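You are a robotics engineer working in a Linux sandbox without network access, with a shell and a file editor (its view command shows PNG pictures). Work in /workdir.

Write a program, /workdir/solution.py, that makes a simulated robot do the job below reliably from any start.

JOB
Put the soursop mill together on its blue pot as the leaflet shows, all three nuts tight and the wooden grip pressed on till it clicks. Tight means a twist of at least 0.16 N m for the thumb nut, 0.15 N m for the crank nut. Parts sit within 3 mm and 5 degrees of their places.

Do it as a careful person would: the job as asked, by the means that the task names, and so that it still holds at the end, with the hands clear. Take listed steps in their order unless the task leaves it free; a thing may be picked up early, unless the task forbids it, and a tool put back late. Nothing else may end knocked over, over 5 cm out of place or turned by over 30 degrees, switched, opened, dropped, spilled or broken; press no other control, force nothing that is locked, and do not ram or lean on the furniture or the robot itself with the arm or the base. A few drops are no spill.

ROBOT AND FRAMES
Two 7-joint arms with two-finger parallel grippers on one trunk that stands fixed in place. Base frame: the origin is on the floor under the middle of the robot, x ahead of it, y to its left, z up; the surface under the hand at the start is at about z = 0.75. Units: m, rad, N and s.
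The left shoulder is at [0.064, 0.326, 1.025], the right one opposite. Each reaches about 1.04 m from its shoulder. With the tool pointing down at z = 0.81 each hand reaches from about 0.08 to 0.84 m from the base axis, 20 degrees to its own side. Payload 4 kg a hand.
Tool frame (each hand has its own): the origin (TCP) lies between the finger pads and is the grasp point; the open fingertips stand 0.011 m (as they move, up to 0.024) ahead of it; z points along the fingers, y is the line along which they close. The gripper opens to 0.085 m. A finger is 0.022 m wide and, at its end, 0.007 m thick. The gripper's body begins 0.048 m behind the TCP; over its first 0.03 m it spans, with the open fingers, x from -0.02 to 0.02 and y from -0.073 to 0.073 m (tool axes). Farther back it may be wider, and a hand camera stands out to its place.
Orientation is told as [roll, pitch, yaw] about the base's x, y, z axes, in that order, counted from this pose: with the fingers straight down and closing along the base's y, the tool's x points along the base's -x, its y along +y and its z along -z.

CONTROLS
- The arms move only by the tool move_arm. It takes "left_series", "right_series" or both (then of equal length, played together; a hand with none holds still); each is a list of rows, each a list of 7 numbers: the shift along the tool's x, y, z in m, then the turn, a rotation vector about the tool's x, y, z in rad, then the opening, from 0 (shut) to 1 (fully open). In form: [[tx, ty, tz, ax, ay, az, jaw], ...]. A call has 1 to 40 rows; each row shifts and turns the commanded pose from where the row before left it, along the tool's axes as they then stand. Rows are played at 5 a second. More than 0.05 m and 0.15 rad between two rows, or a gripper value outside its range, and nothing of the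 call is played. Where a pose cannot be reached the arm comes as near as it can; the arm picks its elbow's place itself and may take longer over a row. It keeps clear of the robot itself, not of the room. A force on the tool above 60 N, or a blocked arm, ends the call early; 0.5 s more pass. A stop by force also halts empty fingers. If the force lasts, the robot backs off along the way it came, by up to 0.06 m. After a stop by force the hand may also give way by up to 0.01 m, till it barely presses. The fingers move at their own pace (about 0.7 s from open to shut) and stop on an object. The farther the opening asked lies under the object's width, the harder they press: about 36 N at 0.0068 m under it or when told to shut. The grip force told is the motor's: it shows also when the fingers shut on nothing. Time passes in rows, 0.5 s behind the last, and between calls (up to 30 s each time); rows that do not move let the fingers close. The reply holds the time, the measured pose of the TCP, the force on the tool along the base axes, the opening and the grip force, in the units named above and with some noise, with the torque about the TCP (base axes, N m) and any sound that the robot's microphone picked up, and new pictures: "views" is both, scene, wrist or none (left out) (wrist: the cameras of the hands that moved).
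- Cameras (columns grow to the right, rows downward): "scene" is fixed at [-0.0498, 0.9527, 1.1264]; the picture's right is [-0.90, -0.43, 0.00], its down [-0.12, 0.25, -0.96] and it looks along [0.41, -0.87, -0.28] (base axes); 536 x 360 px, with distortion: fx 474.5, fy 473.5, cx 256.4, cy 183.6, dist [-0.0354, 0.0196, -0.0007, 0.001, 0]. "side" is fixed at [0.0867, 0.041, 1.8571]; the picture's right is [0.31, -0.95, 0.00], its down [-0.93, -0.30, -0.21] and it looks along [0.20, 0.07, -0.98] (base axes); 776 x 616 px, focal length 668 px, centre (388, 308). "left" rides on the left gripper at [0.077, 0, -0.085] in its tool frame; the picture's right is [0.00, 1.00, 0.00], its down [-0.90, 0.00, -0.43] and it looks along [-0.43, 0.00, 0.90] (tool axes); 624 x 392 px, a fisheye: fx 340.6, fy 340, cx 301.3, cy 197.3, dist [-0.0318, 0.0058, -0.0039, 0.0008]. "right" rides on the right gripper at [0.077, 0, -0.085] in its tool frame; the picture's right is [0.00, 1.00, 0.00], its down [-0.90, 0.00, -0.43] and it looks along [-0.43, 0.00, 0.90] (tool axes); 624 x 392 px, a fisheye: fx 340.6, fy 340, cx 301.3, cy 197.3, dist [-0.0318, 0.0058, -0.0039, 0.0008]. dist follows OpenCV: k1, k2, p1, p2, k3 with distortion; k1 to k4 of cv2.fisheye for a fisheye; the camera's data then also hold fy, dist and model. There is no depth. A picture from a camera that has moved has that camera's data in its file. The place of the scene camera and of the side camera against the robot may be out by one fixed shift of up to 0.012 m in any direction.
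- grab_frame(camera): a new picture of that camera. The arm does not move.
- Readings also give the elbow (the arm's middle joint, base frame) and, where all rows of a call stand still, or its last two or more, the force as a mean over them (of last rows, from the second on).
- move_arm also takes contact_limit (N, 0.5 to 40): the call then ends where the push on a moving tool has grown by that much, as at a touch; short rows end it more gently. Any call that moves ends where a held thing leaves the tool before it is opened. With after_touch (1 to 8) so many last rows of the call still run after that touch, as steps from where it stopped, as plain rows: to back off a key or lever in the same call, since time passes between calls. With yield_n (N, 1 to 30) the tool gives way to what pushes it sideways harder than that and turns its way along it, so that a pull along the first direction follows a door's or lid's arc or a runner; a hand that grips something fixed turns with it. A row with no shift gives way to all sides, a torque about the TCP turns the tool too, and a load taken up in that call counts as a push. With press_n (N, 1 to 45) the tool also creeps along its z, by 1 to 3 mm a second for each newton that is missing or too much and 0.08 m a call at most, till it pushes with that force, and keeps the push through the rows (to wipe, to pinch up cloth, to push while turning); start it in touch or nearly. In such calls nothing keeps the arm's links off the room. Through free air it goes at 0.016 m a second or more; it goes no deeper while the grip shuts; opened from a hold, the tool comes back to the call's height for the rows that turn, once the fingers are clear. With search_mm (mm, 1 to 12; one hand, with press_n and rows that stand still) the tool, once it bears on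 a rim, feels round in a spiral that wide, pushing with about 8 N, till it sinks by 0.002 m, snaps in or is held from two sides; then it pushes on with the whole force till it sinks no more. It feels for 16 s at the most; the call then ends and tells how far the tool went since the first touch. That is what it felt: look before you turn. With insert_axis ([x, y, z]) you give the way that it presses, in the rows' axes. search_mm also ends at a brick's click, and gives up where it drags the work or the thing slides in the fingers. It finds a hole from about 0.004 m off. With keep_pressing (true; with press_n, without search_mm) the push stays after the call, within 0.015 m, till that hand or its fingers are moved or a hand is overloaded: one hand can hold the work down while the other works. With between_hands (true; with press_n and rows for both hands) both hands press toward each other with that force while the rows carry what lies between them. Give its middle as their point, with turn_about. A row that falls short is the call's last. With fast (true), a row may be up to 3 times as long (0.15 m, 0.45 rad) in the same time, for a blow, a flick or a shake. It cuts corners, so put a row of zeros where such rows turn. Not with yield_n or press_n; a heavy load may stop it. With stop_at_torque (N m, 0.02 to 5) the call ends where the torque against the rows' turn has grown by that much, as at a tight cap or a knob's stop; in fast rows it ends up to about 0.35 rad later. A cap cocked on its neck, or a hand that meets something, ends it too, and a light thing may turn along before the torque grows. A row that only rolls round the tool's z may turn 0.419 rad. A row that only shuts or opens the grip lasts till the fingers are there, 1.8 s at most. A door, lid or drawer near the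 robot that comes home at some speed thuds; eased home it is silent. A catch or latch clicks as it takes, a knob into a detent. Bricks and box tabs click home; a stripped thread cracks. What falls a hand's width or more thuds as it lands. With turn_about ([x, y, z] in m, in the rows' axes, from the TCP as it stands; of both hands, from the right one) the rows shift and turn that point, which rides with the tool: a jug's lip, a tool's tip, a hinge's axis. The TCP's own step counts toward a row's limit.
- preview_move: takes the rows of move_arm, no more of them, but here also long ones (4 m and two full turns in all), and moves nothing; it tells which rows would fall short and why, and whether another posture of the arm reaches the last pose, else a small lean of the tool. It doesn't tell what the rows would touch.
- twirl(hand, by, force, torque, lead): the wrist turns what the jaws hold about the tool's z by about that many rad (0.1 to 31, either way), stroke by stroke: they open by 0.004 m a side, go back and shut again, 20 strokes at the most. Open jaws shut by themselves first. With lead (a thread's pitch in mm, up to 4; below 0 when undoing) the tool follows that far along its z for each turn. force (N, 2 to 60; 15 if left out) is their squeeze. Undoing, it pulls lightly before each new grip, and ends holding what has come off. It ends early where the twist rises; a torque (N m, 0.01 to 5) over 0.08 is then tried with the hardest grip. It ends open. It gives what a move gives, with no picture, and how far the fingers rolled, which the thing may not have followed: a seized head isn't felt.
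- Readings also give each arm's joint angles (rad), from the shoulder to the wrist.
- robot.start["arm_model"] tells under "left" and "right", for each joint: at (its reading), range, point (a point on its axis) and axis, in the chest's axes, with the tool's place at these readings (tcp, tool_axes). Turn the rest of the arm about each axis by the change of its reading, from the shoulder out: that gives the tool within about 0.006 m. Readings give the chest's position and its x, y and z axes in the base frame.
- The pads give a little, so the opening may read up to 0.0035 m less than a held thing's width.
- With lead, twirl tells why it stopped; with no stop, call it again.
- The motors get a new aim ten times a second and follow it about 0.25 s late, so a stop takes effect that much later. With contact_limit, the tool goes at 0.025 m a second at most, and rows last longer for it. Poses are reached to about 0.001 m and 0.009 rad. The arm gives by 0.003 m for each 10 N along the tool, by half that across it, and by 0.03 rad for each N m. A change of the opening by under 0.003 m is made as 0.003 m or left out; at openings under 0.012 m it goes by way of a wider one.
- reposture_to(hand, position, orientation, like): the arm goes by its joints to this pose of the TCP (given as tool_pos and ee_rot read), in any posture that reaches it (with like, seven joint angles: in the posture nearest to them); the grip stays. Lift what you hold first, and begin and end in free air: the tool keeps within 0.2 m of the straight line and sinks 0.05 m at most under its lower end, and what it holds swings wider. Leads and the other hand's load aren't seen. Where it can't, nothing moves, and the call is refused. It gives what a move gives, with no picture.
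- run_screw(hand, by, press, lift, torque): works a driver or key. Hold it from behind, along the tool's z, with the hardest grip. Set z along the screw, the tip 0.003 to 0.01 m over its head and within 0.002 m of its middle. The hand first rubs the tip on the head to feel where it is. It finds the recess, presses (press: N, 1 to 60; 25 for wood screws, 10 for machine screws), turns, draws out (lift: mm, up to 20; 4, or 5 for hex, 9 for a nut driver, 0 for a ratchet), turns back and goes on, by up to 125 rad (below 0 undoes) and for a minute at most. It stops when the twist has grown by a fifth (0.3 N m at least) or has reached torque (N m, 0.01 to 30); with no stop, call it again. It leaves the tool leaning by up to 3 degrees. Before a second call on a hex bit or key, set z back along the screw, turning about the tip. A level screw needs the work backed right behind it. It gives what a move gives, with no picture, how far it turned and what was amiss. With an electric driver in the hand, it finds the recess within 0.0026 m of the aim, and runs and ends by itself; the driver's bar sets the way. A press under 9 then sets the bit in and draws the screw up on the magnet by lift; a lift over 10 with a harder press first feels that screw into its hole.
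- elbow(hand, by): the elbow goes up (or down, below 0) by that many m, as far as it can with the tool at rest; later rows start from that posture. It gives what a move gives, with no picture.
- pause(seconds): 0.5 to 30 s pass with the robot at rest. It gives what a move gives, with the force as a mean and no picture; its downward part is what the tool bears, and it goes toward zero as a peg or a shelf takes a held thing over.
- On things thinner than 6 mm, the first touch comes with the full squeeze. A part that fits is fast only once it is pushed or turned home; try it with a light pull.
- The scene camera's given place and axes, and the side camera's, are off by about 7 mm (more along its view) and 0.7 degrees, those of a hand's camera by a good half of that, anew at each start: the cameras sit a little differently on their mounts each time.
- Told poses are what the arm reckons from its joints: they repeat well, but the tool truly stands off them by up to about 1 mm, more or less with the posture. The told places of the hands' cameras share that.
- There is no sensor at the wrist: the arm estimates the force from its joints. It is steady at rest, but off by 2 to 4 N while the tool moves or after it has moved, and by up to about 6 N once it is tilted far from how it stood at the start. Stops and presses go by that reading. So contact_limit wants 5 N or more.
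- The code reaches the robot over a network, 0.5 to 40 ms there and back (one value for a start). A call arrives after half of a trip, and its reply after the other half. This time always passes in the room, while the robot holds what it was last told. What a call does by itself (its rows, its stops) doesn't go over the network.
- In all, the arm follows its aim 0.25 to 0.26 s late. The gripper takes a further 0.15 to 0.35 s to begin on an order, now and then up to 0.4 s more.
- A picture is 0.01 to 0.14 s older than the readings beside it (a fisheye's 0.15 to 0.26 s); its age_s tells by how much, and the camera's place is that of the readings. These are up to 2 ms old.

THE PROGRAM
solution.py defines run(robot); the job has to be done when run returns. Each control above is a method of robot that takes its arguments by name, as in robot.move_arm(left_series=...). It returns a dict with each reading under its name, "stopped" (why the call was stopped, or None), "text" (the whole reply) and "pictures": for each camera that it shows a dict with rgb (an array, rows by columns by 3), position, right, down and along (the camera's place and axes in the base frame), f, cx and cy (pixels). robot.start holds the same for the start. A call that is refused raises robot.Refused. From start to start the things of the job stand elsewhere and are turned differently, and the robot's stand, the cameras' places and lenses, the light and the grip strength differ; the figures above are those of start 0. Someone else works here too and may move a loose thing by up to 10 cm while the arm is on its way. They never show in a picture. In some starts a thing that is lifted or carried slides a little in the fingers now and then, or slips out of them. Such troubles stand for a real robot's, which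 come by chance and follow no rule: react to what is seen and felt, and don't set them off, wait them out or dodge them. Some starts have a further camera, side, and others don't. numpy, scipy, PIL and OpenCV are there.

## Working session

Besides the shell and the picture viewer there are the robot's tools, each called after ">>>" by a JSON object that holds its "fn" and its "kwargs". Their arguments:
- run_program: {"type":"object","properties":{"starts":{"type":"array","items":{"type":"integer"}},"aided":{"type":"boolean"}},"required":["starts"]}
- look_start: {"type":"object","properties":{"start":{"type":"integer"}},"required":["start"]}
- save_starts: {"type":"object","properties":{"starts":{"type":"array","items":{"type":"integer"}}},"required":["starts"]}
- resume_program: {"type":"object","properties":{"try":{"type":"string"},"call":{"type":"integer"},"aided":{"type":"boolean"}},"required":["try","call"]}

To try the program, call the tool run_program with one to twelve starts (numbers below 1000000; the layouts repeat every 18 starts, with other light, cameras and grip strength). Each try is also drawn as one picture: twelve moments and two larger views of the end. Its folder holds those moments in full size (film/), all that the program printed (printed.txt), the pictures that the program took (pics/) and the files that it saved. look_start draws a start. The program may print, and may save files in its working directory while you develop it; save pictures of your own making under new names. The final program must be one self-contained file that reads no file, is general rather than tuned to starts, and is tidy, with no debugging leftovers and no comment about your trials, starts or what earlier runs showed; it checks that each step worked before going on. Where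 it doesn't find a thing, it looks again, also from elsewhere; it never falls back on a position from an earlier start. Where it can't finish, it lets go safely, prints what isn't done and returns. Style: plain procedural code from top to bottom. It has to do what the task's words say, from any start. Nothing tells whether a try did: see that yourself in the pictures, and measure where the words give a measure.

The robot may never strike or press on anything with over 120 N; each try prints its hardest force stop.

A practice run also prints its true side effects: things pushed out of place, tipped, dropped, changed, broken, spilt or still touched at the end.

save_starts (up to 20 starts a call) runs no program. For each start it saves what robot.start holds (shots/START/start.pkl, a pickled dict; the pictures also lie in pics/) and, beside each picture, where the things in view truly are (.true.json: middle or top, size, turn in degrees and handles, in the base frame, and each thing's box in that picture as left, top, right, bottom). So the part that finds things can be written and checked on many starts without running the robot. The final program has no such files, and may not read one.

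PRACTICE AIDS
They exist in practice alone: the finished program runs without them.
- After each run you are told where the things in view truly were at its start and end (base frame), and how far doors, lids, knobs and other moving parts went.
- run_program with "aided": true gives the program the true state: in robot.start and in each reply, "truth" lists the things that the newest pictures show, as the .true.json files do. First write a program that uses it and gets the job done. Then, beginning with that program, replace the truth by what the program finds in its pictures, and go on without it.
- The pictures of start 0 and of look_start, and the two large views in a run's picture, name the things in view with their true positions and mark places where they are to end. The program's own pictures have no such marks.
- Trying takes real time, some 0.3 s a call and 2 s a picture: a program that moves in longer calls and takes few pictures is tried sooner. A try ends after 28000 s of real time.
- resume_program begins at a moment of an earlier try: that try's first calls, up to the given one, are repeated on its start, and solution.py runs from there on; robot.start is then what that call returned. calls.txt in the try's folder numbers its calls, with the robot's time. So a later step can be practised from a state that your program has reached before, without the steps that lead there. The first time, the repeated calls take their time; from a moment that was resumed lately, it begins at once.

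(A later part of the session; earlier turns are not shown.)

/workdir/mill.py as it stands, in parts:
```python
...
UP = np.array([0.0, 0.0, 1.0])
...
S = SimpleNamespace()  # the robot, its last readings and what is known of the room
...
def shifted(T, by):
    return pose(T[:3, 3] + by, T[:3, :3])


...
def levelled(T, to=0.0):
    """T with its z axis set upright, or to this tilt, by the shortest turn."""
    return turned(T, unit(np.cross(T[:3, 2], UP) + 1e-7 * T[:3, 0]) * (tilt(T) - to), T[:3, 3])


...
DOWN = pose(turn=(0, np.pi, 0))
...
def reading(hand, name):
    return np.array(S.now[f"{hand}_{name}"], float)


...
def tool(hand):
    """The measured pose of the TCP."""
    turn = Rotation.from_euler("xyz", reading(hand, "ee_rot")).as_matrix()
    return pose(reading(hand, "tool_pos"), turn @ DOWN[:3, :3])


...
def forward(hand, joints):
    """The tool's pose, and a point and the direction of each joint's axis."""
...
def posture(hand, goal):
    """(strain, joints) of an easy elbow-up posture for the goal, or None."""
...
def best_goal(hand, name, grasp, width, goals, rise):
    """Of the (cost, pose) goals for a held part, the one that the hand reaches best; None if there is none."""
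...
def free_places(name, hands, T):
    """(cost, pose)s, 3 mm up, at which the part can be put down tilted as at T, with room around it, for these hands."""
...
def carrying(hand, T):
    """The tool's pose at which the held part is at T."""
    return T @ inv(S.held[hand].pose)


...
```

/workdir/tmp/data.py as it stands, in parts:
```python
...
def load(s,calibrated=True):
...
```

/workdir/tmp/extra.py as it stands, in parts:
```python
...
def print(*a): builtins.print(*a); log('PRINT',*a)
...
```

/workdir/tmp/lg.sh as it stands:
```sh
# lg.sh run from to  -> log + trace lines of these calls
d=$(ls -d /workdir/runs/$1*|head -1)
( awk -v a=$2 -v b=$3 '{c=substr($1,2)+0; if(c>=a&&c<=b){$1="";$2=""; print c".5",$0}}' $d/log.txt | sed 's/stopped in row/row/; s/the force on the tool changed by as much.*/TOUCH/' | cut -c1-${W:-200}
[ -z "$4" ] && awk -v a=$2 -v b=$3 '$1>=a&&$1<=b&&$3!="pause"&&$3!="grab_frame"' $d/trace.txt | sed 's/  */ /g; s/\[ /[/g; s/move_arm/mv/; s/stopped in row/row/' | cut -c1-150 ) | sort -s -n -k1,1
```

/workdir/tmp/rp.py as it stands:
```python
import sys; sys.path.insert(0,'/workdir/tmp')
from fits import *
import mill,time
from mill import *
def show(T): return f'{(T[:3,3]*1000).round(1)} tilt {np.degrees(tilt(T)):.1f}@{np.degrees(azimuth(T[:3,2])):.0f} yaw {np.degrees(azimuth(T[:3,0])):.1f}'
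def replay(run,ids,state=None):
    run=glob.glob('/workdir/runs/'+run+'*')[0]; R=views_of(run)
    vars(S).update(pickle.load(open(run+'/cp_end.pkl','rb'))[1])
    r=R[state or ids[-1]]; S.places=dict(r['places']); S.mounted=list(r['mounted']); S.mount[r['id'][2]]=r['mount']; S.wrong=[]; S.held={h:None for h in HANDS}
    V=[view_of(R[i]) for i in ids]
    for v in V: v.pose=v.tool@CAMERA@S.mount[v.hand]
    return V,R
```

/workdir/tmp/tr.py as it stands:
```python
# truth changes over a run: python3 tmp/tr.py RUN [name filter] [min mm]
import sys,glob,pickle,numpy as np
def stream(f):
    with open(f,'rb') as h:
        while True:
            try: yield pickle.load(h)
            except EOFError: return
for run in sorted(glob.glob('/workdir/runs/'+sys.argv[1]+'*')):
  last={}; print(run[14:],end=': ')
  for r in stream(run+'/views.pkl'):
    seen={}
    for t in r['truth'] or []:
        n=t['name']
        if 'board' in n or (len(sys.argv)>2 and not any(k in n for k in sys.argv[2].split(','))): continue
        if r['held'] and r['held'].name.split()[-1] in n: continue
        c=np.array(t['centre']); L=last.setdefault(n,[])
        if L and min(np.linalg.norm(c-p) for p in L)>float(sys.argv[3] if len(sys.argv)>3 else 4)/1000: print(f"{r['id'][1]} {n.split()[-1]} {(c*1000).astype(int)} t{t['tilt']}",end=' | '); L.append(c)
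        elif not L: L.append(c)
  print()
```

>>> {"fn": "run_program", "kwargs": {"starts": [36,37,38,39,40,41,42,43,44], "aided": true}}

```text
start 36: the program ran to its end; ended at 446 s after 277 calls; force stops 0; side effects: none; picture: runs/017_start36/film.png
truly, at the start (base frame, m): enamel catch pot middle [0.478, 0.113, 0.785], turned 172.0 degrees; mill hopper middle [0.494, 0.443, 0.799], turned -99.0 degrees; sieve disc middle [0.292, 0.277, 0.768], turned 52.0 degrees; red paddle rotor middle [0.551, -0.276, 0.808], turned -111.0 degrees; coil spring middle [0.558, -0.181, 0.769], turned 8.0 degrees; brass bush middle [0.425, -0.328, 0.763], turned -13.0 degrees; bridge bar middle [0.306, -0.209, 0.771], turned -90.0 degrees; crank arm middle [0.422, -0.274, 0.773], turned 82.0 degrees; thumb nut middle [0.463, 0.287, 0.766], turned -164.0 degrees; thumb nut middle [0.358, 0.509, 0.766], turned 67.0 degrees; crank nut middle [0.318, -0.064, 0.762], turned -164.0 degrees; wooden crank grip middle [0.524, -0.142, 0.771], turned -150.0 degrees; soursop mill parts board middle [0.416, -0.21, 0.764], turned -90.0 degrees; soursop mill parts board middle [0.428, 0.374, 0.754], turned -96.0 degrees; soursop mill leaflet middle [0.742, 0.043, 0.883], turned -84.0 degrees
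truly, at the end (base frame, m): enamel catch pot middle [0.479, 0.113, 0.785], turned 172.0 degrees; mill hopper middle [0.48, 0.112, 0.841], turned -120.0 degrees; sieve disc middle [0.292, 0.277, 0.768], turned 52.0 degrees; red paddle rotor middle [0.551, -0.276, 0.808], turned -111.0 degrees; coil spring middle [0.558, -0.181, 0.769], turned 8.0 degrees; brass bush middle [0.425, -0.328, 0.763], turned -13.0 degrees; bridge bar middle [0.306, -0.209, 0.771], turned -90.0 degrees; crank arm middle [0.422, -0.274, 0.773], turned 82.0 degrees; thumb nut middle [0.463, 0.287, 0.766], turned -164.0 degrees; thumb nut middle [0.358, 0.509, 0.766], turned 67.0 degrees; crank nut middle [0.318, -0.064, 0.762], turned -164.0 degrees; wooden crank grip middle [0.488, -0.058, 0.766], turned -27.0 degrees; soursop mill parts board middle [0.428, 0.374, 0.754], turned -96.0 degrees; soursop mill parts board middle [0.416, -0.21, 0.764], turned -90.0 degrees
Trouble: the grip slipped out of the fingers.
Trouble: the mill was not found.
Trouble: the mill was not found.
Trouble: the mill was not found.
Trouble: the mill was not found.
Trouble: the mill was not found.
Trouble: the mill was not found.
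Trouble: the mill was not found.
Not mounted: hopper, sieve, rotor, spring, bush, bar, first thumb nut, second thumb nut, crank, crank nut, grip.

start 37: the program ran to its end; ended at 248 s after 334 calls; force stops 0; side effects: mill grip is still touched; picture: runs/017_start37/film.png
truly, at the start (base frame, m): enamel catch pot middle [0.512, 0.049, 0.785], turned 8.0 degrees; mill hopper middle [0.547, 0.44, 0.799], turned -109.0 degrees; sieve disc middle [0.365, 0.286, 0.768], turned -91.0 degrees; red paddle rotor middle [0.606, -0.364, 0.802], turned -133.0 degrees; coil spring middle [0.546, -0.188, 0.769], turned 45.0 degrees; brass bush middle [0.262, -0.316, 0.761], turned 104.0 degrees; bridge bar middle [0.307, -0.275, 0.771], turned -85.0 degrees; crank arm middle [0.308, -0.109, 0.76], turned -5.0 degrees; thumb nut middle [0.48, 0.258, 0.766], turned -156.0 degrees; thumb nut middle [0.299, 0.385, 0.761], turned 153.0 degrees; crank nut middle [0.403, -0.122, 0.764], turned 154.0 degrees; wooden crank grip middle [0.529, -0.136, 0.771], turned -119.0 degrees; soursop mill leaflet middle [0.745, 0.083, 0.883], turned -92.0 degrees; soursop mill parts board middle [0.416, -0.265, 0.764], turned -85.0 degrees; soursop mill parts board middle [0.462, 0.344, 0.754], turned -91.0 degrees
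truly, at the end (base frame, m): enamel catch pot middle [0.512, 0.049, 0.785], turned 8.0 degrees; mill hopper middle [0.547, 0.44, 0.799], turned -109.0 degrees; sieve disc middle [0.365, 0.286, 0.768], turned -91.0 degrees; red paddle rotor middle [0.606, -0.364, 0.802], turned -133.0 degrees; coil spring middle [0.546, -0.188, 0.769], turned 45.0 degrees; brass bush middle [0.262, -0.316, 0.761], turned 104.0 degrees; bridge bar middle [0.307, -0.275, 0.771], turned -85.0 degrees; crank arm middle [0.308, -0.109, 0.76], turned -5.0 degrees; thumb nut middle [0.48, 0.258, 0.766], turned -156.0 degrees; thumb nut middle [0.299, 0.385, 0.761], turned 153.0 degrees; crank nut middle [0.403, -0.122, 0.764], turned 154.0 degrees; wooden crank grip middle [0.352, -0.361, 1.128], turned -141.0 degrees; soursop mill parts board middle [0.416, -0.265, 0.764], turned -85.0 degrees; soursop mill parts board middle [0.462, 0.344, 0.754], turned -91.0 degrees
Trouble: no clear way for the right hand to [ 0.46 -0.15  0.85].
Trouble: no clear way for the right hand to [ 0.45 -0.24  0.85].
Trouble: no clear way for the right hand to [ 0.45 -0.24  0.85].
Trouble: no clear way for the right hand to [ 0.45 -0.24  0.85].
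Trouble: no clear way for the right hand to [ 0.45 -0.24  0.85].
Trouble: no clear way for the right hand to [ 0.45 -0.24  0.85].
Trouble: no clear way for the right hand to [ 0.45 -0.24  0.85].
Trouble: no clear way for the right hand to [ 0.45 -0.24  0.85].
Trouble: no clear way for the right hand to [ 0.45 -0.24  0.85].
Trouble: no clear way for the right hand to [ 0.45 -0.24  0.85].
Trouble: no clear way for the right hand to [ 0.45 -0.24  0.85].
Trouble: no clear way for the right hand to [ 0.45 -0.24  0.85].
Trouble: no clear way for the right hand to [ 0.45 -0.24  0.85].
Trouble: no clear way for the right hand to [ 0.45 -0.24  0.85].
Not mounted: hopper, sieve, rotor, spring, bush, bar, first thumb nut, second thumb nut, crank, crank nut, grip.

start 38: the program ran to its end; ended at 309 s after 310 calls; force stops 0; side effects: mill grip is still touched; picture: runs/017_start38/film.png
truly, at the start (base frame, m): enamel catch pot middle [0.589, 0.036, 0.785], turned 135.0 degrees; mill hopper middle [0.587, 0.354, 0.799], turned -89.0 degrees; sieve disc middle [0.418, 0.242, 0.768], turned 107.0 degrees; red paddle rotor middle [0.68, -0.358, 0.804], turned 107.0 degrees; coil spring middle [0.678, -0.229, 0.769], turned 125.0 degrees; brass bush middle [0.557, -0.218, 0.763], turned -63.0 degrees; bridge bar middle [0.415, -0.262, 0.771], turned -90.0 degrees; crank arm middle [0.597, -0.207, 0.773], turned -121.0 degrees; thumb nut middle [0.382, 0.436, 0.766], turned 30.0 degrees; thumb nut middle [0.449, 0.47, 0.766], turned -119.0 degrees; crank nut middle [0.665, -0.142, 0.767], turned -121.0 degrees; wooden crank grip middle [0.578, -0.443, 0.763], turned 146.0 degrees; soursop mill parts board middle [0.525, -0.262, 0.764], turned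 -90.0 degrees; soursop mill parts board middle [0.527, 0.353, 0.754], turned -89.0 degrees; soursop mill leaflet middle [0.838, 0.011, 0.883], turned -97.0 degrees
truly, at the end (base frame, m): enamel catch pot middle [0.589, 0.036, 0.785], turned 135.0 degrees; mill hopper middle [0.587, 0.354, 0.799], turned -89.0 degrees; sieve disc middle [0.418, 0.242, 0.768], turned 107.0 degrees; red paddle rotor middle [0.68, -0.358, 0.804], turned 107.0 degrees; coil spring middle [0.678, -0.229, 0.769], turned 125.0 degrees; brass bush middle [0.557, -0.218, 0.763], turned -63.0 degrees; bridge bar middle [0.415, -0.262, 0.771], turned -90.0 degrees; crank arm middle [0.597, -0.207, 0.773], turned -121.0 degrees; thumb nut middle [0.382, 0.436, 0.766], turned 30.0 degrees; thumb nut middle [0.449, 0.47, 0.766], turned -119.0 degrees; crank nut middle [0.665, -0.142, 0.767], turned -121.0 degrees; wooden crank grip middle [0.538, -0.442, 1.253], turned 26.0 degrees
Trouble: no clear way for the right hand to [ 0.51 -0.37  0.86].
Trouble: no clear way for the right hand to [ 0.51 -0.37  0.86].
Trouble: no clear way for the right hand to [ 0.51 -0.37  0.86].
Trouble: no clear way for the right hand to [ 0.51 -0.37  0.86].
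Trouble: no clear way for the right hand to [ 0.51 -0.37  0.86].
Trouble: no clear way for the right hand to [ 0.51 -0.37  0.86].
Trouble: no clear way for the right hand to [ 0.51 -0.37  0.86].
Trouble: no clear way for the right hand to [ 0.51 -0.37  0.86].
Trouble: no clear way for the right hand to [ 0.51 -0.37  0.86].
Trouble: no clear way for the right hand to [ 0.51 -0.37  0.86].
Trouble: no clear way for the right hand to [ 0.51 -0.37  0.86].
Trouble: no clear way for the right hand to [ 0.51 -0.37  0.86].
Trouble: no clear way for the right hand to [ 0.51 -0.37  0.86].
Trouble: no clear way for the right hand to [ 0.51 -0.37  0.86].
Not mounted: hopper, sieve, rotor, spring, bush, bar, first thumb nut, second thumb nut, crank, crank nut, grip.

start 39: the program ran to its end; ended at 475 s after 289 calls; force stops 0; side effects: none; picture: runs/017_start39/film.png
truly, at the start (base frame, m): enamel catch pot middle [0.501, 0.085, 0.785], turned -171.0 degrees; mill hopper middle [0.542, 0.379, 0.799], turned -93.0 degrees; sieve disc middle [0.345, 0.332, 0.768], turned -159.0 degrees; red paddle rotor middle [0.617, -0.138, 0.809], turned 171.0 degrees; coil spring middle [0.435, -0.294, 0.769], turned 66.0 degrees; brass bush middle [0.393, -0.119, 0.755], turned -49.0 degrees; bridge bar middle [0.376, -0.291, 0.771], turned -84.0 degrees; crank arm middle [0.641, -0.334, 0.773], turned -119.0 degrees; thumb nut middle [0.427, 0.468, 0.766], turned 4.0 degrees; thumb nut middle [0.375, 0.482, 0.766], turned 59.0 degrees; crank nut middle [0.313, -0.253, 0.762], turned -96.0 degrees; wooden crank grip middle [0.415, -0.255, 0.771], turned 115.0 degrees; soursop mill parts board middle [0.486, -0.28, 0.764], turned -84.0 degrees; soursop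 mill parts board middle [0.482, 0.381, 0.754], turned -93.0 degrees
truly, at the end (base frame, m): enamel catch pot middle [0.502, 0.085, 0.785], turned -171.0 degrees; mill hopper middle [0.502, 0.086, 0.841], turned -121.0 degrees; sieve disc middle [0.345, 0.332, 0.768], turned -159.0 degrees; red paddle rotor middle [0.617, -0.156, 0.807], turned 172.0 degrees; coil spring middle [0.435, -0.294, 0.769], turned 66.0 degrees; brass bush middle [0.393, -0.119, 0.755], turned -49.0 degrees; bridge bar middle [0.376, -0.291, 0.771], turned -84.0 degrees; crank arm middle [0.641, -0.334, 0.773], turned -119.0 degrees; thumb nut middle [0.427, 0.468, 0.766], turned 4.0 degrees; thumb nut middle [0.375, 0.482, 0.766], turned 59.0 degrees; crank nut middle [0.313, -0.253, 0.762], turned -96.0 degrees; wooden crank grip middle [0.535, -0.26, 0.779], turned -155.0 degrees; soursop mill parts board middle [0.486, -0.28, 0.764], turned -84.0 degrees; soursop mill parts board middle [0.482, 0.382, 0.754], turned -93.0 degrees
Trouble: the mill was not found.
Trouble: the mill was not found.
Trouble: the mill was not found.
Trouble: the mill was not found.
Trouble: the mill was not found.
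Trouble: the mill was not found.
Trouble: the mill was not found.
Not mounted: hopper, sieve, rotor, spring, bush, bar, first thumb nut, second thumb nut, crank, crank nut, grip.

start 40: the program ran to its end; ended at 505 s after 315 calls; force stops 0; side effects: none; picture: runs/017_start40/film.png
truly, at the start (base frame, m): enamel catch pot middle [0.49, 0.031, 0.785], turned 93.0 degrees; mill hopper middle [0.506, 0.289, 0.799], turned 6.0 degrees; sieve disc middle [0.307, 0.255, 0.768], turned -22.0 degrees; red paddle rotor middle [0.481, -0.295, 0.809], turned 12.0 degrees; coil spring middle [0.578, -0.252, 0.769], turned -89.0 degrees; brass bush middle [0.309, -0.404, 0.76], turned -16.0 degrees; bridge bar middle [0.314, -0.263, 0.771], turned -88.0 degrees; crank arm middle [0.56, -0.123, 0.773], turned -77.0 degrees; thumb nut middle [0.394, 0.482, 0.761], turned -18.0 degrees; thumb nut middle [0.31, 0.42, 0.766], turned 168.0 degrees; crank nut middle [0.449, -0.131, 0.767], turned 39.0 degrees; wooden crank grip middle [0.27, -0.159, 0.771], turned 86.0 degrees; soursop mill leaflet middle [0.744, 0.065, 0.883], turned -88.0 degrees; soursop mill parts board middle [0.424, 0.339, 0.754], turned -90.0 degrees; soursop mill parts board middle [0.424, -0.259, 0.764], turned -88.0 degrees
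truly, at the end (base frame, m): enamel catch pot middle [0.491, 0.029, 0.785], turned 94.0 degrees; mill hopper middle [0.492, 0.029, 0.841], turned -125.0 degrees; sieve disc middle [0.307, 0.255, 0.768], turned -22.0 degrees; red paddle rotor middle [0.479, -0.282, 0.808], turned 12.0 degrees; coil spring middle [0.578, -0.252, 0.769], turned -89.0 degrees; brass bush middle [0.309, -0.404, 0.76], turned -16.0 degrees; bridge bar middle [0.325, -0.26, 0.771], turned -79.0 degrees; crank arm middle [0.56, -0.123, 0.773], turned -77.0 degrees; thumb nut middle [0.394, 0.482, 0.761], turned -18.0 degrees; thumb nut middle [0.31, 0.42, 0.766], turned 168.0 degrees; crank nut middle [0.449, -0.131, 0.767], turned 39.0 degrees; wooden crank grip middle [0.286, -0.006, 0.763], turned 51.0 degrees; soursop mill parts board middle [0.424, -0.259, 0.764], turned -88.0 degrees; soursop mill parts board middle [0.424, 0.339, 0.754], turned -90.0 degrees
Trouble: the grip slipped out of the fingers.
Trouble: the mill was not found.
Trouble: the mill was not found.
Trouble: the mill was not found.
Trouble: the mill was not found.
Trouble: the mill was not found.
Trouble: the mill was not found.
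Trouble: the mill was not found.
Not mounted: hopper, sieve, rotor, spring, bush, bar, first thumb nut, second thumb nut, crank, crank nut, grip.

start 41: the program ran to its end; ended at 551 s after 342 calls; force stops 0; side effects: none; picture: runs/017_start41/film.png
truly, at the start (base frame, m): enamel catch pot middle [0.539, 0.138, 0.785], turned -27.0 degrees; mill hopper middle [0.563, 0.524, 0.799], turned 80.0 degrees; sieve disc middle [0.348, 0.403, 0.768], turned 23.0 degrees; red paddle rotor middle [0.61, -0.327, 0.801], turned 159.0 degrees; coil spring middle [0.594, -0.162, 0.769], turned -53.0 degrees; brass bush middle [0.552, -0.205, 0.763], turned -79.0 degrees; bridge bar middle [0.357, -0.17, 0.771], turned -88.0 degrees; crank arm middle [0.428, -0.103, 0.776], turned -8.0 degrees; thumb nut middle [0.424, 0.573, 0.766], turned 2.0 degrees; thumb nut middle [0.556, 0.346, 0.766], turned -111.0 degrees; crank nut middle [0.538, -0.019, 0.762], turned -177.0 degrees; wooden crank grip middle [0.546, -0.102, 0.771], turned -73.0 degrees; soursop mill leaflet middle [0.787, 0.114, 0.883], turned -90.0 degrees; soursop mill parts board middle [0.467, -0.166, 0.764], turned -88.0 degrees; soursop mill parts board middle [0.489, 0.472, 0.754], turned -92.0 degrees
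truly, at the end (base frame, m): enamel catch pot middle [0.539, 0.138, 0.785], turned -27.0 degrees; mill hopper middle [0.54, 0.138, 0.841], turned 66.0 degrees; sieve disc middle [0.348, 0.403, 0.768], turned 23.0 degrees; red paddle rotor middle [0.61, -0.327, 0.801], turned 159.0 degrees; coil spring middle [0.594, -0.162, 0.769], turned -53.0 degrees; brass bush middle [0.552, -0.205, 0.763], turned -79.0 degrees; bridge bar middle [0.357, -0.17, 0.771], turned -88.0 degrees; crank arm middle [0.428, -0.103, 0.776], turned -8.0 degrees; thumb nut middle [0.424, 0.573, 0.766], turned 2.0 degrees; thumb nut middle [0.556, 0.346, 0.766], turned -111.0 degrees; crank nut middle [0.538, -0.019, 0.762], turned -177.0 degrees; wooden crank grip middle [0.537, -0.104, 0.779], turned -157.0 degrees; soursop mill parts board middle [0.489, 0.472, 0.754], turned -92.0 degrees
Trouble: the mill was not found.
Trouble: the mill was not found.
Trouble: the mill was not found.
Trouble: the mill was not found.
Trouble: the mill was not found.
Trouble: the mill was not found.
Trouble: the mill was not found.
Not mounted: hopper, sieve, rotor, spring, bush, bar, first thumb nut, second thumb nut, crank, crank nut, grip.

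start 42: the program ran to its end; ended at 575 s after 344 calls; force stops 0; side effects: none; picture: runs/017_start42/film.png
truly, at the start (base frame, m): enamel catch pot middle [0.529, 0.101, 0.785], turned -33.0 degrees; mill hopper middle [0.531, 0.421, 0.799], turned 77.0 degrees; sieve disc middle [0.36, 0.342, 0.768], turned -88.0 degrees; red paddle rotor middle [0.627, -0.307, 0.809], turned 85.0 degrees; coil spring middle [0.649, -0.227, 0.758], turned 91.0 degrees; brass bush middle [0.63, -0.069, 0.755], turned 4.0 degrees; bridge bar middle [0.363, -0.24, 0.771], turned -87.0 degrees; crank arm middle [0.466, -0.357, 0.773], turned 0.0 degrees; thumb nut middle [0.366, 0.532, 0.766], turned -167.0 degrees; thumb nut middle [0.342, 0.48, 0.766], turned 71.0 degrees; crank nut middle [0.422, -0.07, 0.759], turned -83.0 degrees; wooden crank grip middle [0.579, -0.15, 0.771], turned 37.0 degrees; soursop mill parts board middle [0.473, -0.235, 0.764], turned -87.0 degrees; soursop mill parts board middle [0.453, 0.406, 0.754], turned -88.0 degrees
truly, at the end (base frame, m): enamel catch pot middle [0.529, 0.101, 0.785], turned -33.0 degrees; mill hopper middle [0.53, 0.1, 0.841], turned 62.0 degrees; sieve disc middle [0.36, 0.342, 0.768], turned -88.0 degrees; red paddle rotor middle [0.614, -0.306, 0.808], turned 85.0 degrees; coil spring middle [0.649, -0.227, 0.758], turned 91.0 degrees; brass bush middle [0.63, -0.069, 0.755], turned 4.0 degrees; bridge bar middle [0.363, -0.24, 0.771], turned -87.0 degrees; crank arm middle [0.466, -0.357, 0.773], turned 0.0 degrees; thumb nut middle [0.366, 0.532, 0.766], turned -167.0 degrees; thumb nut middle [0.342, 0.48, 0.766], turned 71.0 degrees; crank nut middle [0.422, -0.07, 0.759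], turned -83.0 degrees; wooden crank grip middle [0.536, -0.164, 0.779], turned 32.0 degrees; soursop mill parts board middle [0.453, 0.406, 0.754], turned -88.0 degrees; soursop mill parts board middle [0.473, -0.235, 0.764], turned -87.0 degrees
Trouble: the mill was not found.
Trouble: the mill was not found.
Trouble: the mill was not found.
Trouble: the mill was not found.
Trouble: the mill was not found.
Trouble: the mill was not found.
Trouble: the mill was not found.
Not mounted: hopper, sieve, rotor, spring, bush, bar, first thumb nut, second thumb nut, crank, crank nut, grip.

start 43: the program ran to its end; ended at 474 s after 293 calls; force stops 0; side effects: none; picture: runs/017_start43/film.png
truly, at the start (base frame, m): enamel catch pot middle [0.604, -0.033, 0.785], turned 157.0 degrees; mill hopper middle [0.674, 0.348, 0.799], turned 53.0 degrees; sieve disc middle [0.448, 0.152, 0.768], turned -160.0 degrees; red paddle rotor middle [0.697, -0.42, 0.808], turned 69.0 degrees; coil spring middle [0.483, -0.432, 0.769], turned -4.0 degrees; brass bush middle [0.589, -0.496, 0.763], turned 125.0 degrees; bridge bar middle [0.461, -0.344, 0.771], turned -101.0 degrees; crank arm middle [0.403, -0.352, 0.77], turned 96.0 degrees; thumb nut middle [0.46, 0.327, 0.766], turned -80.0 degrees; thumb nut middle [0.502, 0.326, 0.766], turned -13.0 degrees; crank nut middle [0.517, -0.363, 0.767], turned -11.0 degrees; wooden crank grip middle [0.693, -0.333, 0.771], turned -129.0 degrees; soursop mill parts board middle [0.586, 0.253, 0.754], turned -80.0 degrees; soursop mill parts board middle [0.57, -0.364, 0.764], turned -101.0 degrees; soursop mill leaflet middle [0.88, -0.037, 0.883], turned -89.0 degrees
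truly, at the end (base frame, m): enamel catch pot middle [0.604, -0.034, 0.785], turned 157.0 degrees; mill hopper middle [0.604, -0.035, 0.841], turned -124.0 degrees; sieve disc middle [0.448, 0.152, 0.768], turned -160.0 degrees; red paddle rotor middle [0.697, -0.42, 0.808], turned 69.0 degrees; coil spring middle [0.483, -0.432, 0.769], turned -4.0 degrees; brass bush middle [0.589, -0.496, 0.763], turned 125.0 degrees; bridge bar middle [0.461, -0.344, 0.771], turned -101.0 degrees; crank arm middle [0.403, -0.352, 0.77], turned 96.0 degrees; thumb nut middle [0.46, 0.327, 0.766], turned -80.0 degrees; thumb nut middle [0.502, 0.326, 0.766], turned -13.0 degrees; crank nut middle [0.517, -0.363, 0.767], turned -11.0 degrees; wooden crank grip middle [0.427, -0.163, 0.771], turned -17.0 degrees; soursop mill parts board middle [0.57, -0.364, 0.764], turned -101.0 degrees
Trouble: the mill was not found.
Trouble: the mill was not found.
Trouble: the mill was not found.
Trouble: the mill was not found.
Trouble: the mill was not found.
Trouble: the mill was not found.
Trouble: the mill was not found.
Not mounted: hopper, sieve, rotor, spring, bush, bar, first thumb nut, second thumb nut, crank, crank nut, grip.

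start 44: the program ran to its end; ended at 469 s after 288 calls; force stops 0; side effects: none; picture: runs/017_start44/film.png
truly, at the start (base frame, m): enamel catch pot middle [0.557, 0.14, 0.785], turned 15.0 degrees; mill hopper middle [0.581, 0.379, 0.799], turned 90.0 degrees; sieve disc middle [0.332, 0.252, 0.765], turned 135.0 degrees; red paddle rotor middle [0.608, -0.381, 0.8], turned -3.0 degrees; coil spring middle [0.407, -0.069, 0.761], turned -178.0 degrees; brass bush middle [0.486, -0.319, 0.763], turned -109.0 degrees; bridge bar middle [0.367, -0.235, 0.771], turned -87.0 degrees; crank arm middle [0.46, -0.279, 0.768], turned 23.0 degrees; thumb nut middle [0.353, 0.476, 0.762], turned 96.0 degrees; thumb nut middle [0.438, 0.513, 0.766], turned 21.0 degrees; crank nut middle [0.587, -0.109, 0.767], turned 179.0 degrees; wooden crank grip middle [0.619, -0.229, 0.771], turned 36.0 degrees; soursop mill parts board middle [0.476, -0.228, 0.764], turned -87.0 degrees; soursop mill parts board middle [0.51, 0.407, 0.754], turned -95.0 degrees; soursop mill leaflet middle [0.802, 0.001, 0.883], turned -91.0 degrees
truly, at the end (base frame, m): enamel catch pot middle [0.557, 0.14, 0.785], turned 15.0 degrees; mill hopper middle [0.558, 0.139, 0.841], turned 67.0 degrees; sieve disc middle [0.332, 0.252, 0.765], turned 135.0 degrees; red paddle rotor middle [0.608, -0.381, 0.8], turned -3.0 degrees; coil spring middle [0.407, -0.069, 0.761], turned -178.0 degrees; brass bush middle [0.486, -0.319, 0.763], turned -109.0 degrees; bridge bar middle [0.367, -0.235, 0.771], turned -87.0 degrees; crank arm middle [0.46, -0.279, 0.768], turned 23.0 degrees; thumb nut middle [0.353, 0.476, 0.762], turned 96.0 degrees; thumb nut middle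 [0.438, 0.513, 0.766], turned 21.0 degrees; crank nut middle [0.587, -0.109, 0.767], turned 179.0 degrees; wooden crank grip middle [0.585, -0.199, 0.779], turned -6.0 degrees; soursop mill parts board middle [0.51, 0.407, 0.754], turned -95.0 degrees; soursop mill parts board middle [0.476, -0.228, 0.764], turned -87.0 degrees
Trouble: the mill was not found.
Trouble: the mill was not found.
Trouble: the mill was not found.
Trouble: the mill was not found.
Trouble: the mill was not found.
Trouble: the mill was not found.
Trouble: the mill was not found.
Not mounted: hopper, sieve, rotor, spring, bush, bar, first thumb nut, second thumb nut, crank, crank nut, grip.
```

```bash
cd /workdir; python3 tmp/sum.py 017 | cut -c1-260; python3 tmp/tr.py 017 | cut -c1-300; grep -h CHECKPOINT runs/017_start4[01]/log.txt | tail -2
```

```text
017_start36
 STOCK R.60t85 R.46 take77/L30 <88 the grip slipped out of the fingers.>
 90_hopper: S0.09 R.58 take110/L27 -0.2 |134 FINDMILL <153 the mill was not found.> |155 FINDMILL <173 the mill was not found.> |175 FINDMILL <193 the mill was not found.> |195 FINDMILL <213 the mill was not found.> |215 FINDMILL <233 the mill was not found.> 
 end:
017_start37
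 STOCK R.42t85 R.42 take77/L60 h0.3/3 down REFUSED REFUSED REFUSED REFUSED REFUSED REFUSED REFUSED REFUSED <97 no clear way for the right hand to [ 0.46 -0.15  0.85].> down REFUSED REFUSED REFUSED REFUSED REFUSED REFUSED REFUSED REFUSED REFUSED REFUSED REFUSED
 end:
017_start38
 STOCK R.40t85 take77/L90 down 4.9 R.41 R.35t85 take124/L30 h0.3/1 down REFUSED REFUSED REFUSED REFUSED REFUSED REFUSED REFUSED REFUSED REFUSED REFUSED <157 no clear way for the right hand to [ 0.51 -0.37  0.86].> down REFUSED REFUSED REFUSED REFUSED REFUSED R
 end:
017_start39
 STOCK R.49t85 R.40 take77/L45 down 5.4
 102_hopper: S0.11 R.60 take122/L27 -0.2 |146 FINDMILL <165 the mill was not found.> |167 FINDMILL <185 the mill was not found.> |187 FINDMILL <205 the mill was not found.> |207 FINDMILL <225 the mill was not found.> |227 FINDMILL <245 the mill was not found.>
 end:
017_start40
 STOCK R.50t85 take77/L90 down 4.2 R.52t85 take109/L90 down <125 the grip slipped out of the fingers.>
 127_hopper: S0.10 R.57 take147/L27 h0.3/3 -0.1 |172 FINDMILL <191 the mill was not found.> |193 FINDMILL <211 the mill was not found.> |213 FINDMILL <231 the mill was not found.> |233 FINDMILL <251 the mill was not found.> |253 FINDMILL <271 the mill was not 
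 end:
017_start41
 STOCK R.54t85 take126/L60 down REFUSED 4.9
 152_hopper: S0.09 R.54 take174/L27(off 1.6,0.1) 0.5 |198 FINDMILL <217 the mill was not found.> |219 FINDMILL <237 the mill was not found.> |239 FINDMILL <257 the mill was not found.> |259 FINDMILL <277 the mill was not found.> |279 FINDMILL <297 the mill was
 end:
017_start42
 STOCK R.09t85(e102) STOCK R.55t85 take120/L60 down 5.2 R.35(e3)(T90) R.48t15
 157_hopper: S0.11 R.60 take177/L27 -0.4 |201 FINDMILL <220 the mill was not found.> |222 FINDMILL <240 the mill was not found.> |242 FINDMILL <260 the mill was not found.> |262 FINDMILL <280 the mill was not found.> |282 FINDMILL <300 the mill was not found.>
 end:
017_start43
 STOCK R.62t85 R.53t15 take77/L30 down 5.4
 105_hopper: S0.11 R.58 take125/L27 h0.3/2 -0.0 |150 FINDMILL <169 the mill was not found.> |171 FINDMILL <189 the mill was not found.> |191 FINDMILL <209 the mill was not found.> |211 FINDMILL <229 the mill was not found.> |231 FINDMILL <249 the mill was not 
 end:
017_start44
 STOCK R.54t85 take77/L30 down h0.7/4 5.9
 101_hopper: S0.12 R.59 take121/L27 0.1 |145 FINDMILL <164 the mill was not found.> |166 FINDMILL <184 the mill was not found.> |186 FINDMILL <204 the mill was not found.> |206 FINDMILL <224 the mill was not found.> |226 FINDMILL <244 the mill was not found.> 
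 end:
017_start36: 5 nut [358 509 766] t0 | 95 grip [488 -58 766] t74 | 138 hopper [480 112 841] t0 | 
017_start37: 5 nut [299 385 761] t46 | 
017_start38: 5 nut [449 470 766] t0 | 106 grip [ 537 -440  763] t85 | 
017_start39: 5 nut [375 482 766] t0 | 86 rotor [ 624 -161  806] t27 | 95 rotor [ 617 -156  807] t20 | 107 grip [ 535 -260  779] t0 | 150 hopper [502  86 841] t0 | 
017_start40: 5 nut [310 420 766] t0 | 86 rotor [ 479 -282  808] t15 | 86 bar [ 326 -259  774] t3 | 103 grip [285 -14 763] t85 | 132 grip [286  -6 763] t85 | 176 hopper [492  29 841] t0 | 
017_start41: 5 nut [556 346 766] t0 | 159 grip [ 537 -104  779] t0 | 202 hopper [540 138 841] t0 | 
017_start42: 5 nut [342 480 766] t0 | 71 rotor [ 614 -306  808] t15 | 71 grip [ 496 -175  771] t85 | 149 grip [ 536 -164  779] t0 | 205 hopper [530 100 841] t0 | 
017_start43: 5 nut [502 326 766] t0 | 110 grip [ 427 -163  771] t0 | 154 hopper [604 -35 841] t0 | 
017_start44: 5 nut [438 513 766] t0 | 106 grip [ 585 -199  779] t0 | 149 hopper [558 139 841] t0 | 
[319 518s] CHECKPOINT 319_hopper real 785 cpu 103 rss 325
[341 551s] CHECKPOINT end real 813 cpu 106 rss 325
```

```bash
cd /workdir && W=170 sh tmp/lg.sh 017_start37 70 97 | grep -v "^.*grab" | cut -c1-220 | uniq | head -40; echo; W=170 sh tmp/lg.sh 017_start39 58 88 | head -40
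```

```text
72 140.2 mv right 13 [520.2 -134.6 830.3] [0.11 -0.11 179.79] F[1.5 -0.3 -1. ] T[0.05 0.16 0.14] w85.1 
75 144.4 mv right 13 [527.9 -127.1 830.1] [-0.29 -0.11 94.19] F[-0.5 -0.4 0. ] T[0.1 -0.11 0.23] w85.1 
77.5   recognise grip [71, 74, 77] 0.42 [ 508.6 -128.9 768.8] tilt 85.0@-19 yaw 160.8 TRUE-ME [ 0.7 -0.2 0.4] tilt 85 yaw -119.0
77.5   recognise spring [71, 74, 77] 0.42 [ 545.6 -187.1 758. ] tilt 0.0@-163 yaw 17.0 TRUE-ME [ 0.4 -0.9 0.3] tilt 0 yaw 45.0
77.5   take right grip lean 60 tooltilt 25 cost 0.0 room 13
78 151.4 mv right 3 [527.9 -127.2 830.2] [-0.29 -0.11 94.31] F[-0.5 -0.4 0. ] T[0.09 -0.12 0.23] w40.3 
79 154.2 mv right 11 [560.3 -147.1 822.1] [0.11 -24.98 160.49] F[-0.3 0.2 0. ] T[-0.17 -0.13 0.09] w40.3 
81.5   fit grip [81] [ 508.1 -128.9 768.8] tilt 85.0@-19 yaw 160.6 d [-0.5 -0. 0. ] m [0.4] TRUE-ME [ 1.2 -0.1 0.4] tilt 85 yaw -119.0
82 156.2 mv right 2 [553.4 -144.1 805.7] [0.11 -24.98 160.6 ] F[0.2 -0.6 1.4] T[0.1 -0.23 0.19] w40.3 
84 158.9 mv right 6 [544.5 -141. 785.6] [0.11 -24.98 160.6 ] F[0.8 0.1 0.8] T[-0.07 -0.07 0.23] w40.3 8 
85 160.4 mv right 3 [544.6 -141. 785.8] [0.11 -24.98 160.6 ] F[1. 0.2 1. ] T[-0.04 -0.06 0.21] w26.3 
86.5   inhand grip 86 score 0.27 px 3.4 d [-0.4 0.5 0. ] [-0.2 -1.8 -0.2]
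87 161.8 mv right 4 [544.2 -141.3 801.8] [0.11 -24.98 160.6 ] F[0. 0.3 -1.7] T[0.06 0.19 -0.08] w26.3 
88 162.9 mv right 3 [544. -141.3 836.5] [0.11 -24.98 160.6 ] F[-0.3 -0.6 -2.1] T[0.04 0.07 -0.19] w26.3 
89.5   taken pinch 26.3 now 26.3 off plan [-0.42 0. -0.46]
89.5   set_down right grip
90 165.7 mv right 4 [544.2 -141.1 935.8] [0.11 -24.98 160.6 ] F[-0.5 0.1 -1.8] T[-0.13 -0.01 0.06] w26.3 
91.5   REFUSED reposture_to it found no way there; nothing moved
92 167.9 mv right 3 [543.7 -141.3 976.2] [0.11 -24.98 160.6 ] F[-0.2 0.1 -2.7] T[-0.04 0.05 0.01] w26.3 
93.5   REFUSED reposture_to it found no way there; nothing moved
94 170.2 mv right 3 [544.2 -141.8 1026.1] [0.11 -24.98 160.6 ] F[-0.9 0.1 -3.1] T[-0.03 -0.04 -0.16] w26.3 
95.5   REFUSED reposture_to it found no way there; nothing moved
96 173.8 mv right 9 [359.7 -360.9 1149.6] [-0.23 -0.17 -179.91] F[-0.2 0.8 -0.8] T[0.04 0.2 0.2 ] w26.3 
97.5   REFUSED reposture_to it found no way there; nothing moved
97.5   PRINT Trouble: no clear way for the right hand to [ 0.46 -0.15 0.85].

58 88.6 mv left 14 [517.8 85.3 911.9] [-0.23 -4.58 -179.91] F[-0.4 0.2 -2.9] T[-0.15 0.04 -0.11] w85.1 
61 94.3 reposture_to left 0 [500.8 118.5 908.6] [0. -14.61 -89.78] F[-1.9 -1.8 -0.9] T[0.04 -0.21 -0.04] w85.1 
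64 97.2 mv left 6 [501.1 59.1 911.8] [0. 20.34 -90.07] F[1.1 0.1 0.8] T[-0.23 0.22 0.01] w85.1 
66.5   stock [5, 8, 11, 14, 17, 22, 25, 28, 31, 34] {'hopper': [541, 380, 799, 0], 'sieve': [344, 333, 767, 0], 'rotor': [618, -137, 809, 0], 'spring': [436, -293, 769, 0
67 136.9 reposture_to left 0 [360.5 500.2 1149.9] [0.23 0. -179.68] F[1. -1.1 -2.3] T[0.1 0.15 -0.06] w85.1 
69 141.2 mv right 13 [413.4 -260.1 830.6] [-0.11 0.11 -93.79] F[1.1 0.5 -0.5] T[-0.36 -0.02 0.22] w85.1 
72 145.5 mv right 13 [409. -253.3 831.3] [-0.11 -0.11 179.91] F[-0.5 0.7 -0.3] T[-0.26 -0.2 -0.01] w85.1 
75 152.2 reposture_to right 0 [415.1 -246.5 830.8] [0. 0.11 94.02] F[1.2 0.2 0.4] T[-0.33 0.11 0.03] w85.1 
77.5   recognise grip [71, 74, 77] 0.49 [ 406.5 -235.8 768.9] tilt 85.0@-65 yaw 115.4 TRUE-ME [-0.5 -0.3 0.3] tilt 85 yaw 115.0
77.5   recognise spring [71, 74, 77] 0.40 [ 434.8 -294.2 758.1] tilt 0.0@15 yaw -164.5 TRUE-ME [0.2 0.2 0.2] tilt 0 yaw 66.0
77.5   take right grip lean 45 tooltilt 40 cost 0.3 room 13
78 158.3 mv right 3 [415.1 -246.4 830.8] [0. 0.11 94.08] F[1.1 0.2 0.6] T[-0.33 0.09 0.03] w40.0 
79 160.5 mv right 8 [436.4 -298.3 817.4] [-0.4 -40.22 115.68] F[-2.4 1.5 0.5] T[-0.56 -0.44 -0.08] w40.0 
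81.5   fit grip [81] [ 406.1 -235.5 768.9] tilt 85.0@-65 yaw 115.3 d [-0.4 0.3 0. ] m [0.29] TRUE-ME [ 0. -0.6 0.3] tilt 85 yaw 115.0
82 162.6 mv right 2 [431.2 -287.2 802.7] [0.4 -40.11 115.22] F[-2.2 0.8 -0.3] T[-0.5 -0.48 -0.07] w40.0 
84 165.4 mv right 6 [425.1 -274.5 785.8] [0.4 -40.11 115.22] F[-1.1 -0.7 0.3] T[-0.43 -0.37 0.04] w40.0 8 
85 167.1 mv right 3 [425.6 -275. 786.5] [-0.29 -40.11 115.62] F[0.5 2.1 3.4] T[-0.82 -0.24 0.15] w26.6 
86.5   inhand grip 86 score 0.54 px 3.7 d [1.8 0.5 0.2] [-0.2 2.6 -0. ]
87 168.6 mv right 4 [424.8 -274.7 803.1] [-0.29 -40.11 115.62] F[-0.5 -0.2 1. ] T[-0.58 -0.34 -0.16] w26.6 
88 169.7 mv right 3 [425.9 -275.4 836.5] [-0.29 -40.11 115.62] F[-2. 0.6 0.9] T[-0.49 -0.39 -0.07] w26.6 
```

```bash
cd /workdir && W=170 sh tmp/lg.sh 017_start38 132 157 | cut -c1-220 | uniq | head -30;  W=170 sh tmp/lg.sh 017_start41 136 146 | head; cat > tmp/q1.py <<'EOF'
from rp import *
for run in ('017_start37','017_start38'):
    vars(S).update(pickle.load(open(f'/workdir/runs/{run}/cp_end.pkl','rb'))[1])
    hand='right'; load=S.held[hand]
    places=free_places(load.name,[hand],levelled(tool(hand)@load.pose))
    goal=best_goal(hand,load.name,load.pose,load.width,places,0.05)
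    T=carrying(hand,shifted(goal,UP*0.05)); st,j=posture(hand,T)
    print(run,T[:3,3].round(3),'z',T[:3,2].round(2),'x',T[:3,0].round(2),st,j.round(2),'now',reading(hand,'joint angles').round(2))
    print(forward(hand,j)[1].round(2)[[3,5,6]].tolist(), S.arms[hand]['range'].round(2).tolist())
    print(Rotation.from_matrix(T[:3, :3] @ DOWN[:3, :3]).as_euler("xyz"))
EOF
cd tmp && python3 q1.py; tail -5 ../runs/017_start37/calls.txt | cut -c1-400
```

```text
132 240.9 mv right 2 [515.2 -402.6 786.5] [-0.29 55.12 120.21] F[-1.5 -0.6 0.9] T[0.37 0.18 0.1 ] w46.8 
134 243.6 mv right 6 [523.1 -418.6 774.6] [-0.23 55.12 120.66] F[0.3 -1. -1. ] T[0.1 0.07 -0.04] w46.8 8 
135 245.1 mv right 3 [523.2 -418.6 774.7] [-0.23 55.12 120.78] F[0.1 -0.2 -0.9] T[0.03 -0.09 -0.08] w26.4 
136.5   inhand grip 136 score 0.28 px 1.4 d [ 0.9 0.2 -0.6] [-0.1 0.6 -0. ]
137 246.5 mv right 4 [523.3 -418.5 790.5] [-0.23 55.12 120.66] F[-0.9 -0.5 -0.4] T[0.11 0.09 0.07] w26.4 
138 247.6 mv right 3 [523.6 -418.3 824.6] [-0.23 55.12 120.78] F[-0.9 -2.7 2.1] T[0.66 0.18 0.15] w26.4 
139.5   taken pinch 26.4 now 26.4 off plan [-0.3 0. 0.06]
139.5   set_down right grip
140 250.2 mv right 4 [523.9 -417.8 925.3] [-0.29 55. 120.72] F[0.6 -1.2 1.6] T[0.32 0.26 -0.01] w26.4 
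141.5   REFUSED reposture_to it found no way there; nothing moved
142 252.2 mv right 2 [523.3 -417.5 964.7] [-0.29 55.12 120.72] F[-1.4 -2.3 2.1] T[0.47 0.21 0.09] w26.4 
143.5   REFUSED reposture_to it found no way there; nothing moved
144 254.5 mv right 3 [523. -418.1 1014.5] [-0.29 55. 120.72] F[-1.2 -2. 1.2] T[0.41 0.1 0.09] w26.4 
145.5   REFUSED reposture_to it found no way there; nothing moved
146 256.6 mv right 2 [522.9 -418.7 1044.4] [-0.23 55.12 120.72] F[-1.1 0. 2.7] T[0.53 0.2 0.02] w26.4 
147.5   REFUSED reposture_to it found no way there; nothing moved
148 258.7 mv right 2 [523.5 -419.2 1074.2] [-0.23 55. 120.72] F[1.1 -0.6 -0.5] T[0.17 0.22 -0.05] w26.4 
149.5   REFUSED reposture_to it found no way there; nothing moved
150 260.9 mv right 3 [523.9 -419.6 1114.3] [-0.17 55.12 120.72] F[-0.8 -1.7 0.8] T[0.38 0.16 0.1 ] w26.4 
151.5   REFUSED reposture_to it found no way there; nothing moved
152 263.1 mv right 3 [524.1 -420.1 1154. ] [-0.17 55.12 120.72] F[-2. -0.5 0.2] T[0.06 0.05 0.09] w26.4 
153.5   REFUSED reposture_to it found no way there; nothing moved
154 265.4 mv right 3 [524.3 -419.9 1204.3] [-0.17 55.12 120.72] F[0. -2.3 1.3] T[0.45 0.29 -0.21] w26.4 
155.5   REFUSED reposture_to it found no way there; nothing moved
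156 267.7 mv right 3 [525. -419.7 1265.1] [-0.17 55.12 120.72] F[0.5 -2.1 -0.2] T[0.27 0.21 -0.07] w26.4 
157.5   REFUSED reposture_to it found no way there; nothing moved
157.5   PRINT Trouble: no clear way for the right hand to [ 0.51 -0.37 0.86].
136 223.8 mv right 4 [560.6 -95.3 802.9] [0.23 -24.98 -154.13] F[-0.6 -0.1 -2.2] T[0.19 -0.06 0.08] w26.3 
137 225.0 mv right 3 [560.6 -95.1 836.3] [0.23 -25.1 -154.07] F[1.2 0.6 -3.1] T[-0.12 0.01 0.17] w26.3 
138.5   taken pinch 26.3 now 26.3 off plan [-0.2 0. -0.36]
138.5   set_down right grip
139 227.6 mv right 4 [560.6 -95. 935.9] [0.23 -24.98 -154.18] F[1.3 -0.4 -4.1] T[0.06 0.15 -0.05] w26.3 
140.5   REFUSED reposture_to it found no way there; nothing moved
141 231.6 mv right 11 [360.2 -361. 1150.2] [-0.17 0.11 -179.79] F[1.2 0.5 -2.4] T[-0.03 0.12 0.04] w26.3 
143 242.6 reposture_to right 0 [523. -103.2 849.9] [-0.29 59.7 175.78] F[-0.8 3.9 -1.4] T[-0.23 -0.24 -0.34] w26.3 
145.5   inhand grip 145 score 0.52 px 0.6 d [-0.5 0.1 0.4] [ 0. -0.2 0.1]
146 245.0 mv right 4 [521.8 -102.6 816.1] [-0.11 60.1 175.61] F[-1.4 1.1 1.4] T[0.01 0.02 0.01] w26.3 
017_start37 [ 0.452 -0.241  0.85 ] z [ 0.75 -0.43 -0.5 ] x [ 0.43 -0.25  0.87] 0.7070745990408804 [ 0.94  0.8   0.    2.43 -1.41 -1.06 -0.11] now [ 0.03 -0.03  0.13  1.56  0.    1.62  0.1 ]
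[[0.24, -0.09, 1.32], [0.22, -0.11, 1.0], [0.35, -0.18, 0.92]] [[-3.05, 3.05], [-2.2, 2.2], [-3.05, 3.05], [0.03, 2.53], [-3.05, 3.05], [-2.04, 2.04], [-3.05, 3.05]]
[-0.005  1.048  2.614]
017_start38 [ 0.51  -0.368  0.859] z [-0.5  -0.   -0.87] x [ 0.87  0.01 -0.5 ] 0.016637682217315986 [-0.06  0.91  0.    1.18  0.03  1.57  0.07] now [ 0.34  0.1  -0.02  1.47 -2.18 -1.42  1.66]
[[0.39, -0.36, 1.28], [0.66, -0.37, 1.13], [0.58, -0.37, 0.98]] [[-3.05, 3.05], [-2.2, 2.2], [-3.05, 3.05], [0.03, 2.53], [-3.05, 3.05], [-2.04, 2.04], [-3.05, 3.05]]
[-0.005 -0.521 -3.13 ]
145 241.9 s pause
146 243.9 s pause
147 244.7 s move_arm
148 246.6 s move_arm
149 247.6 s pause
```

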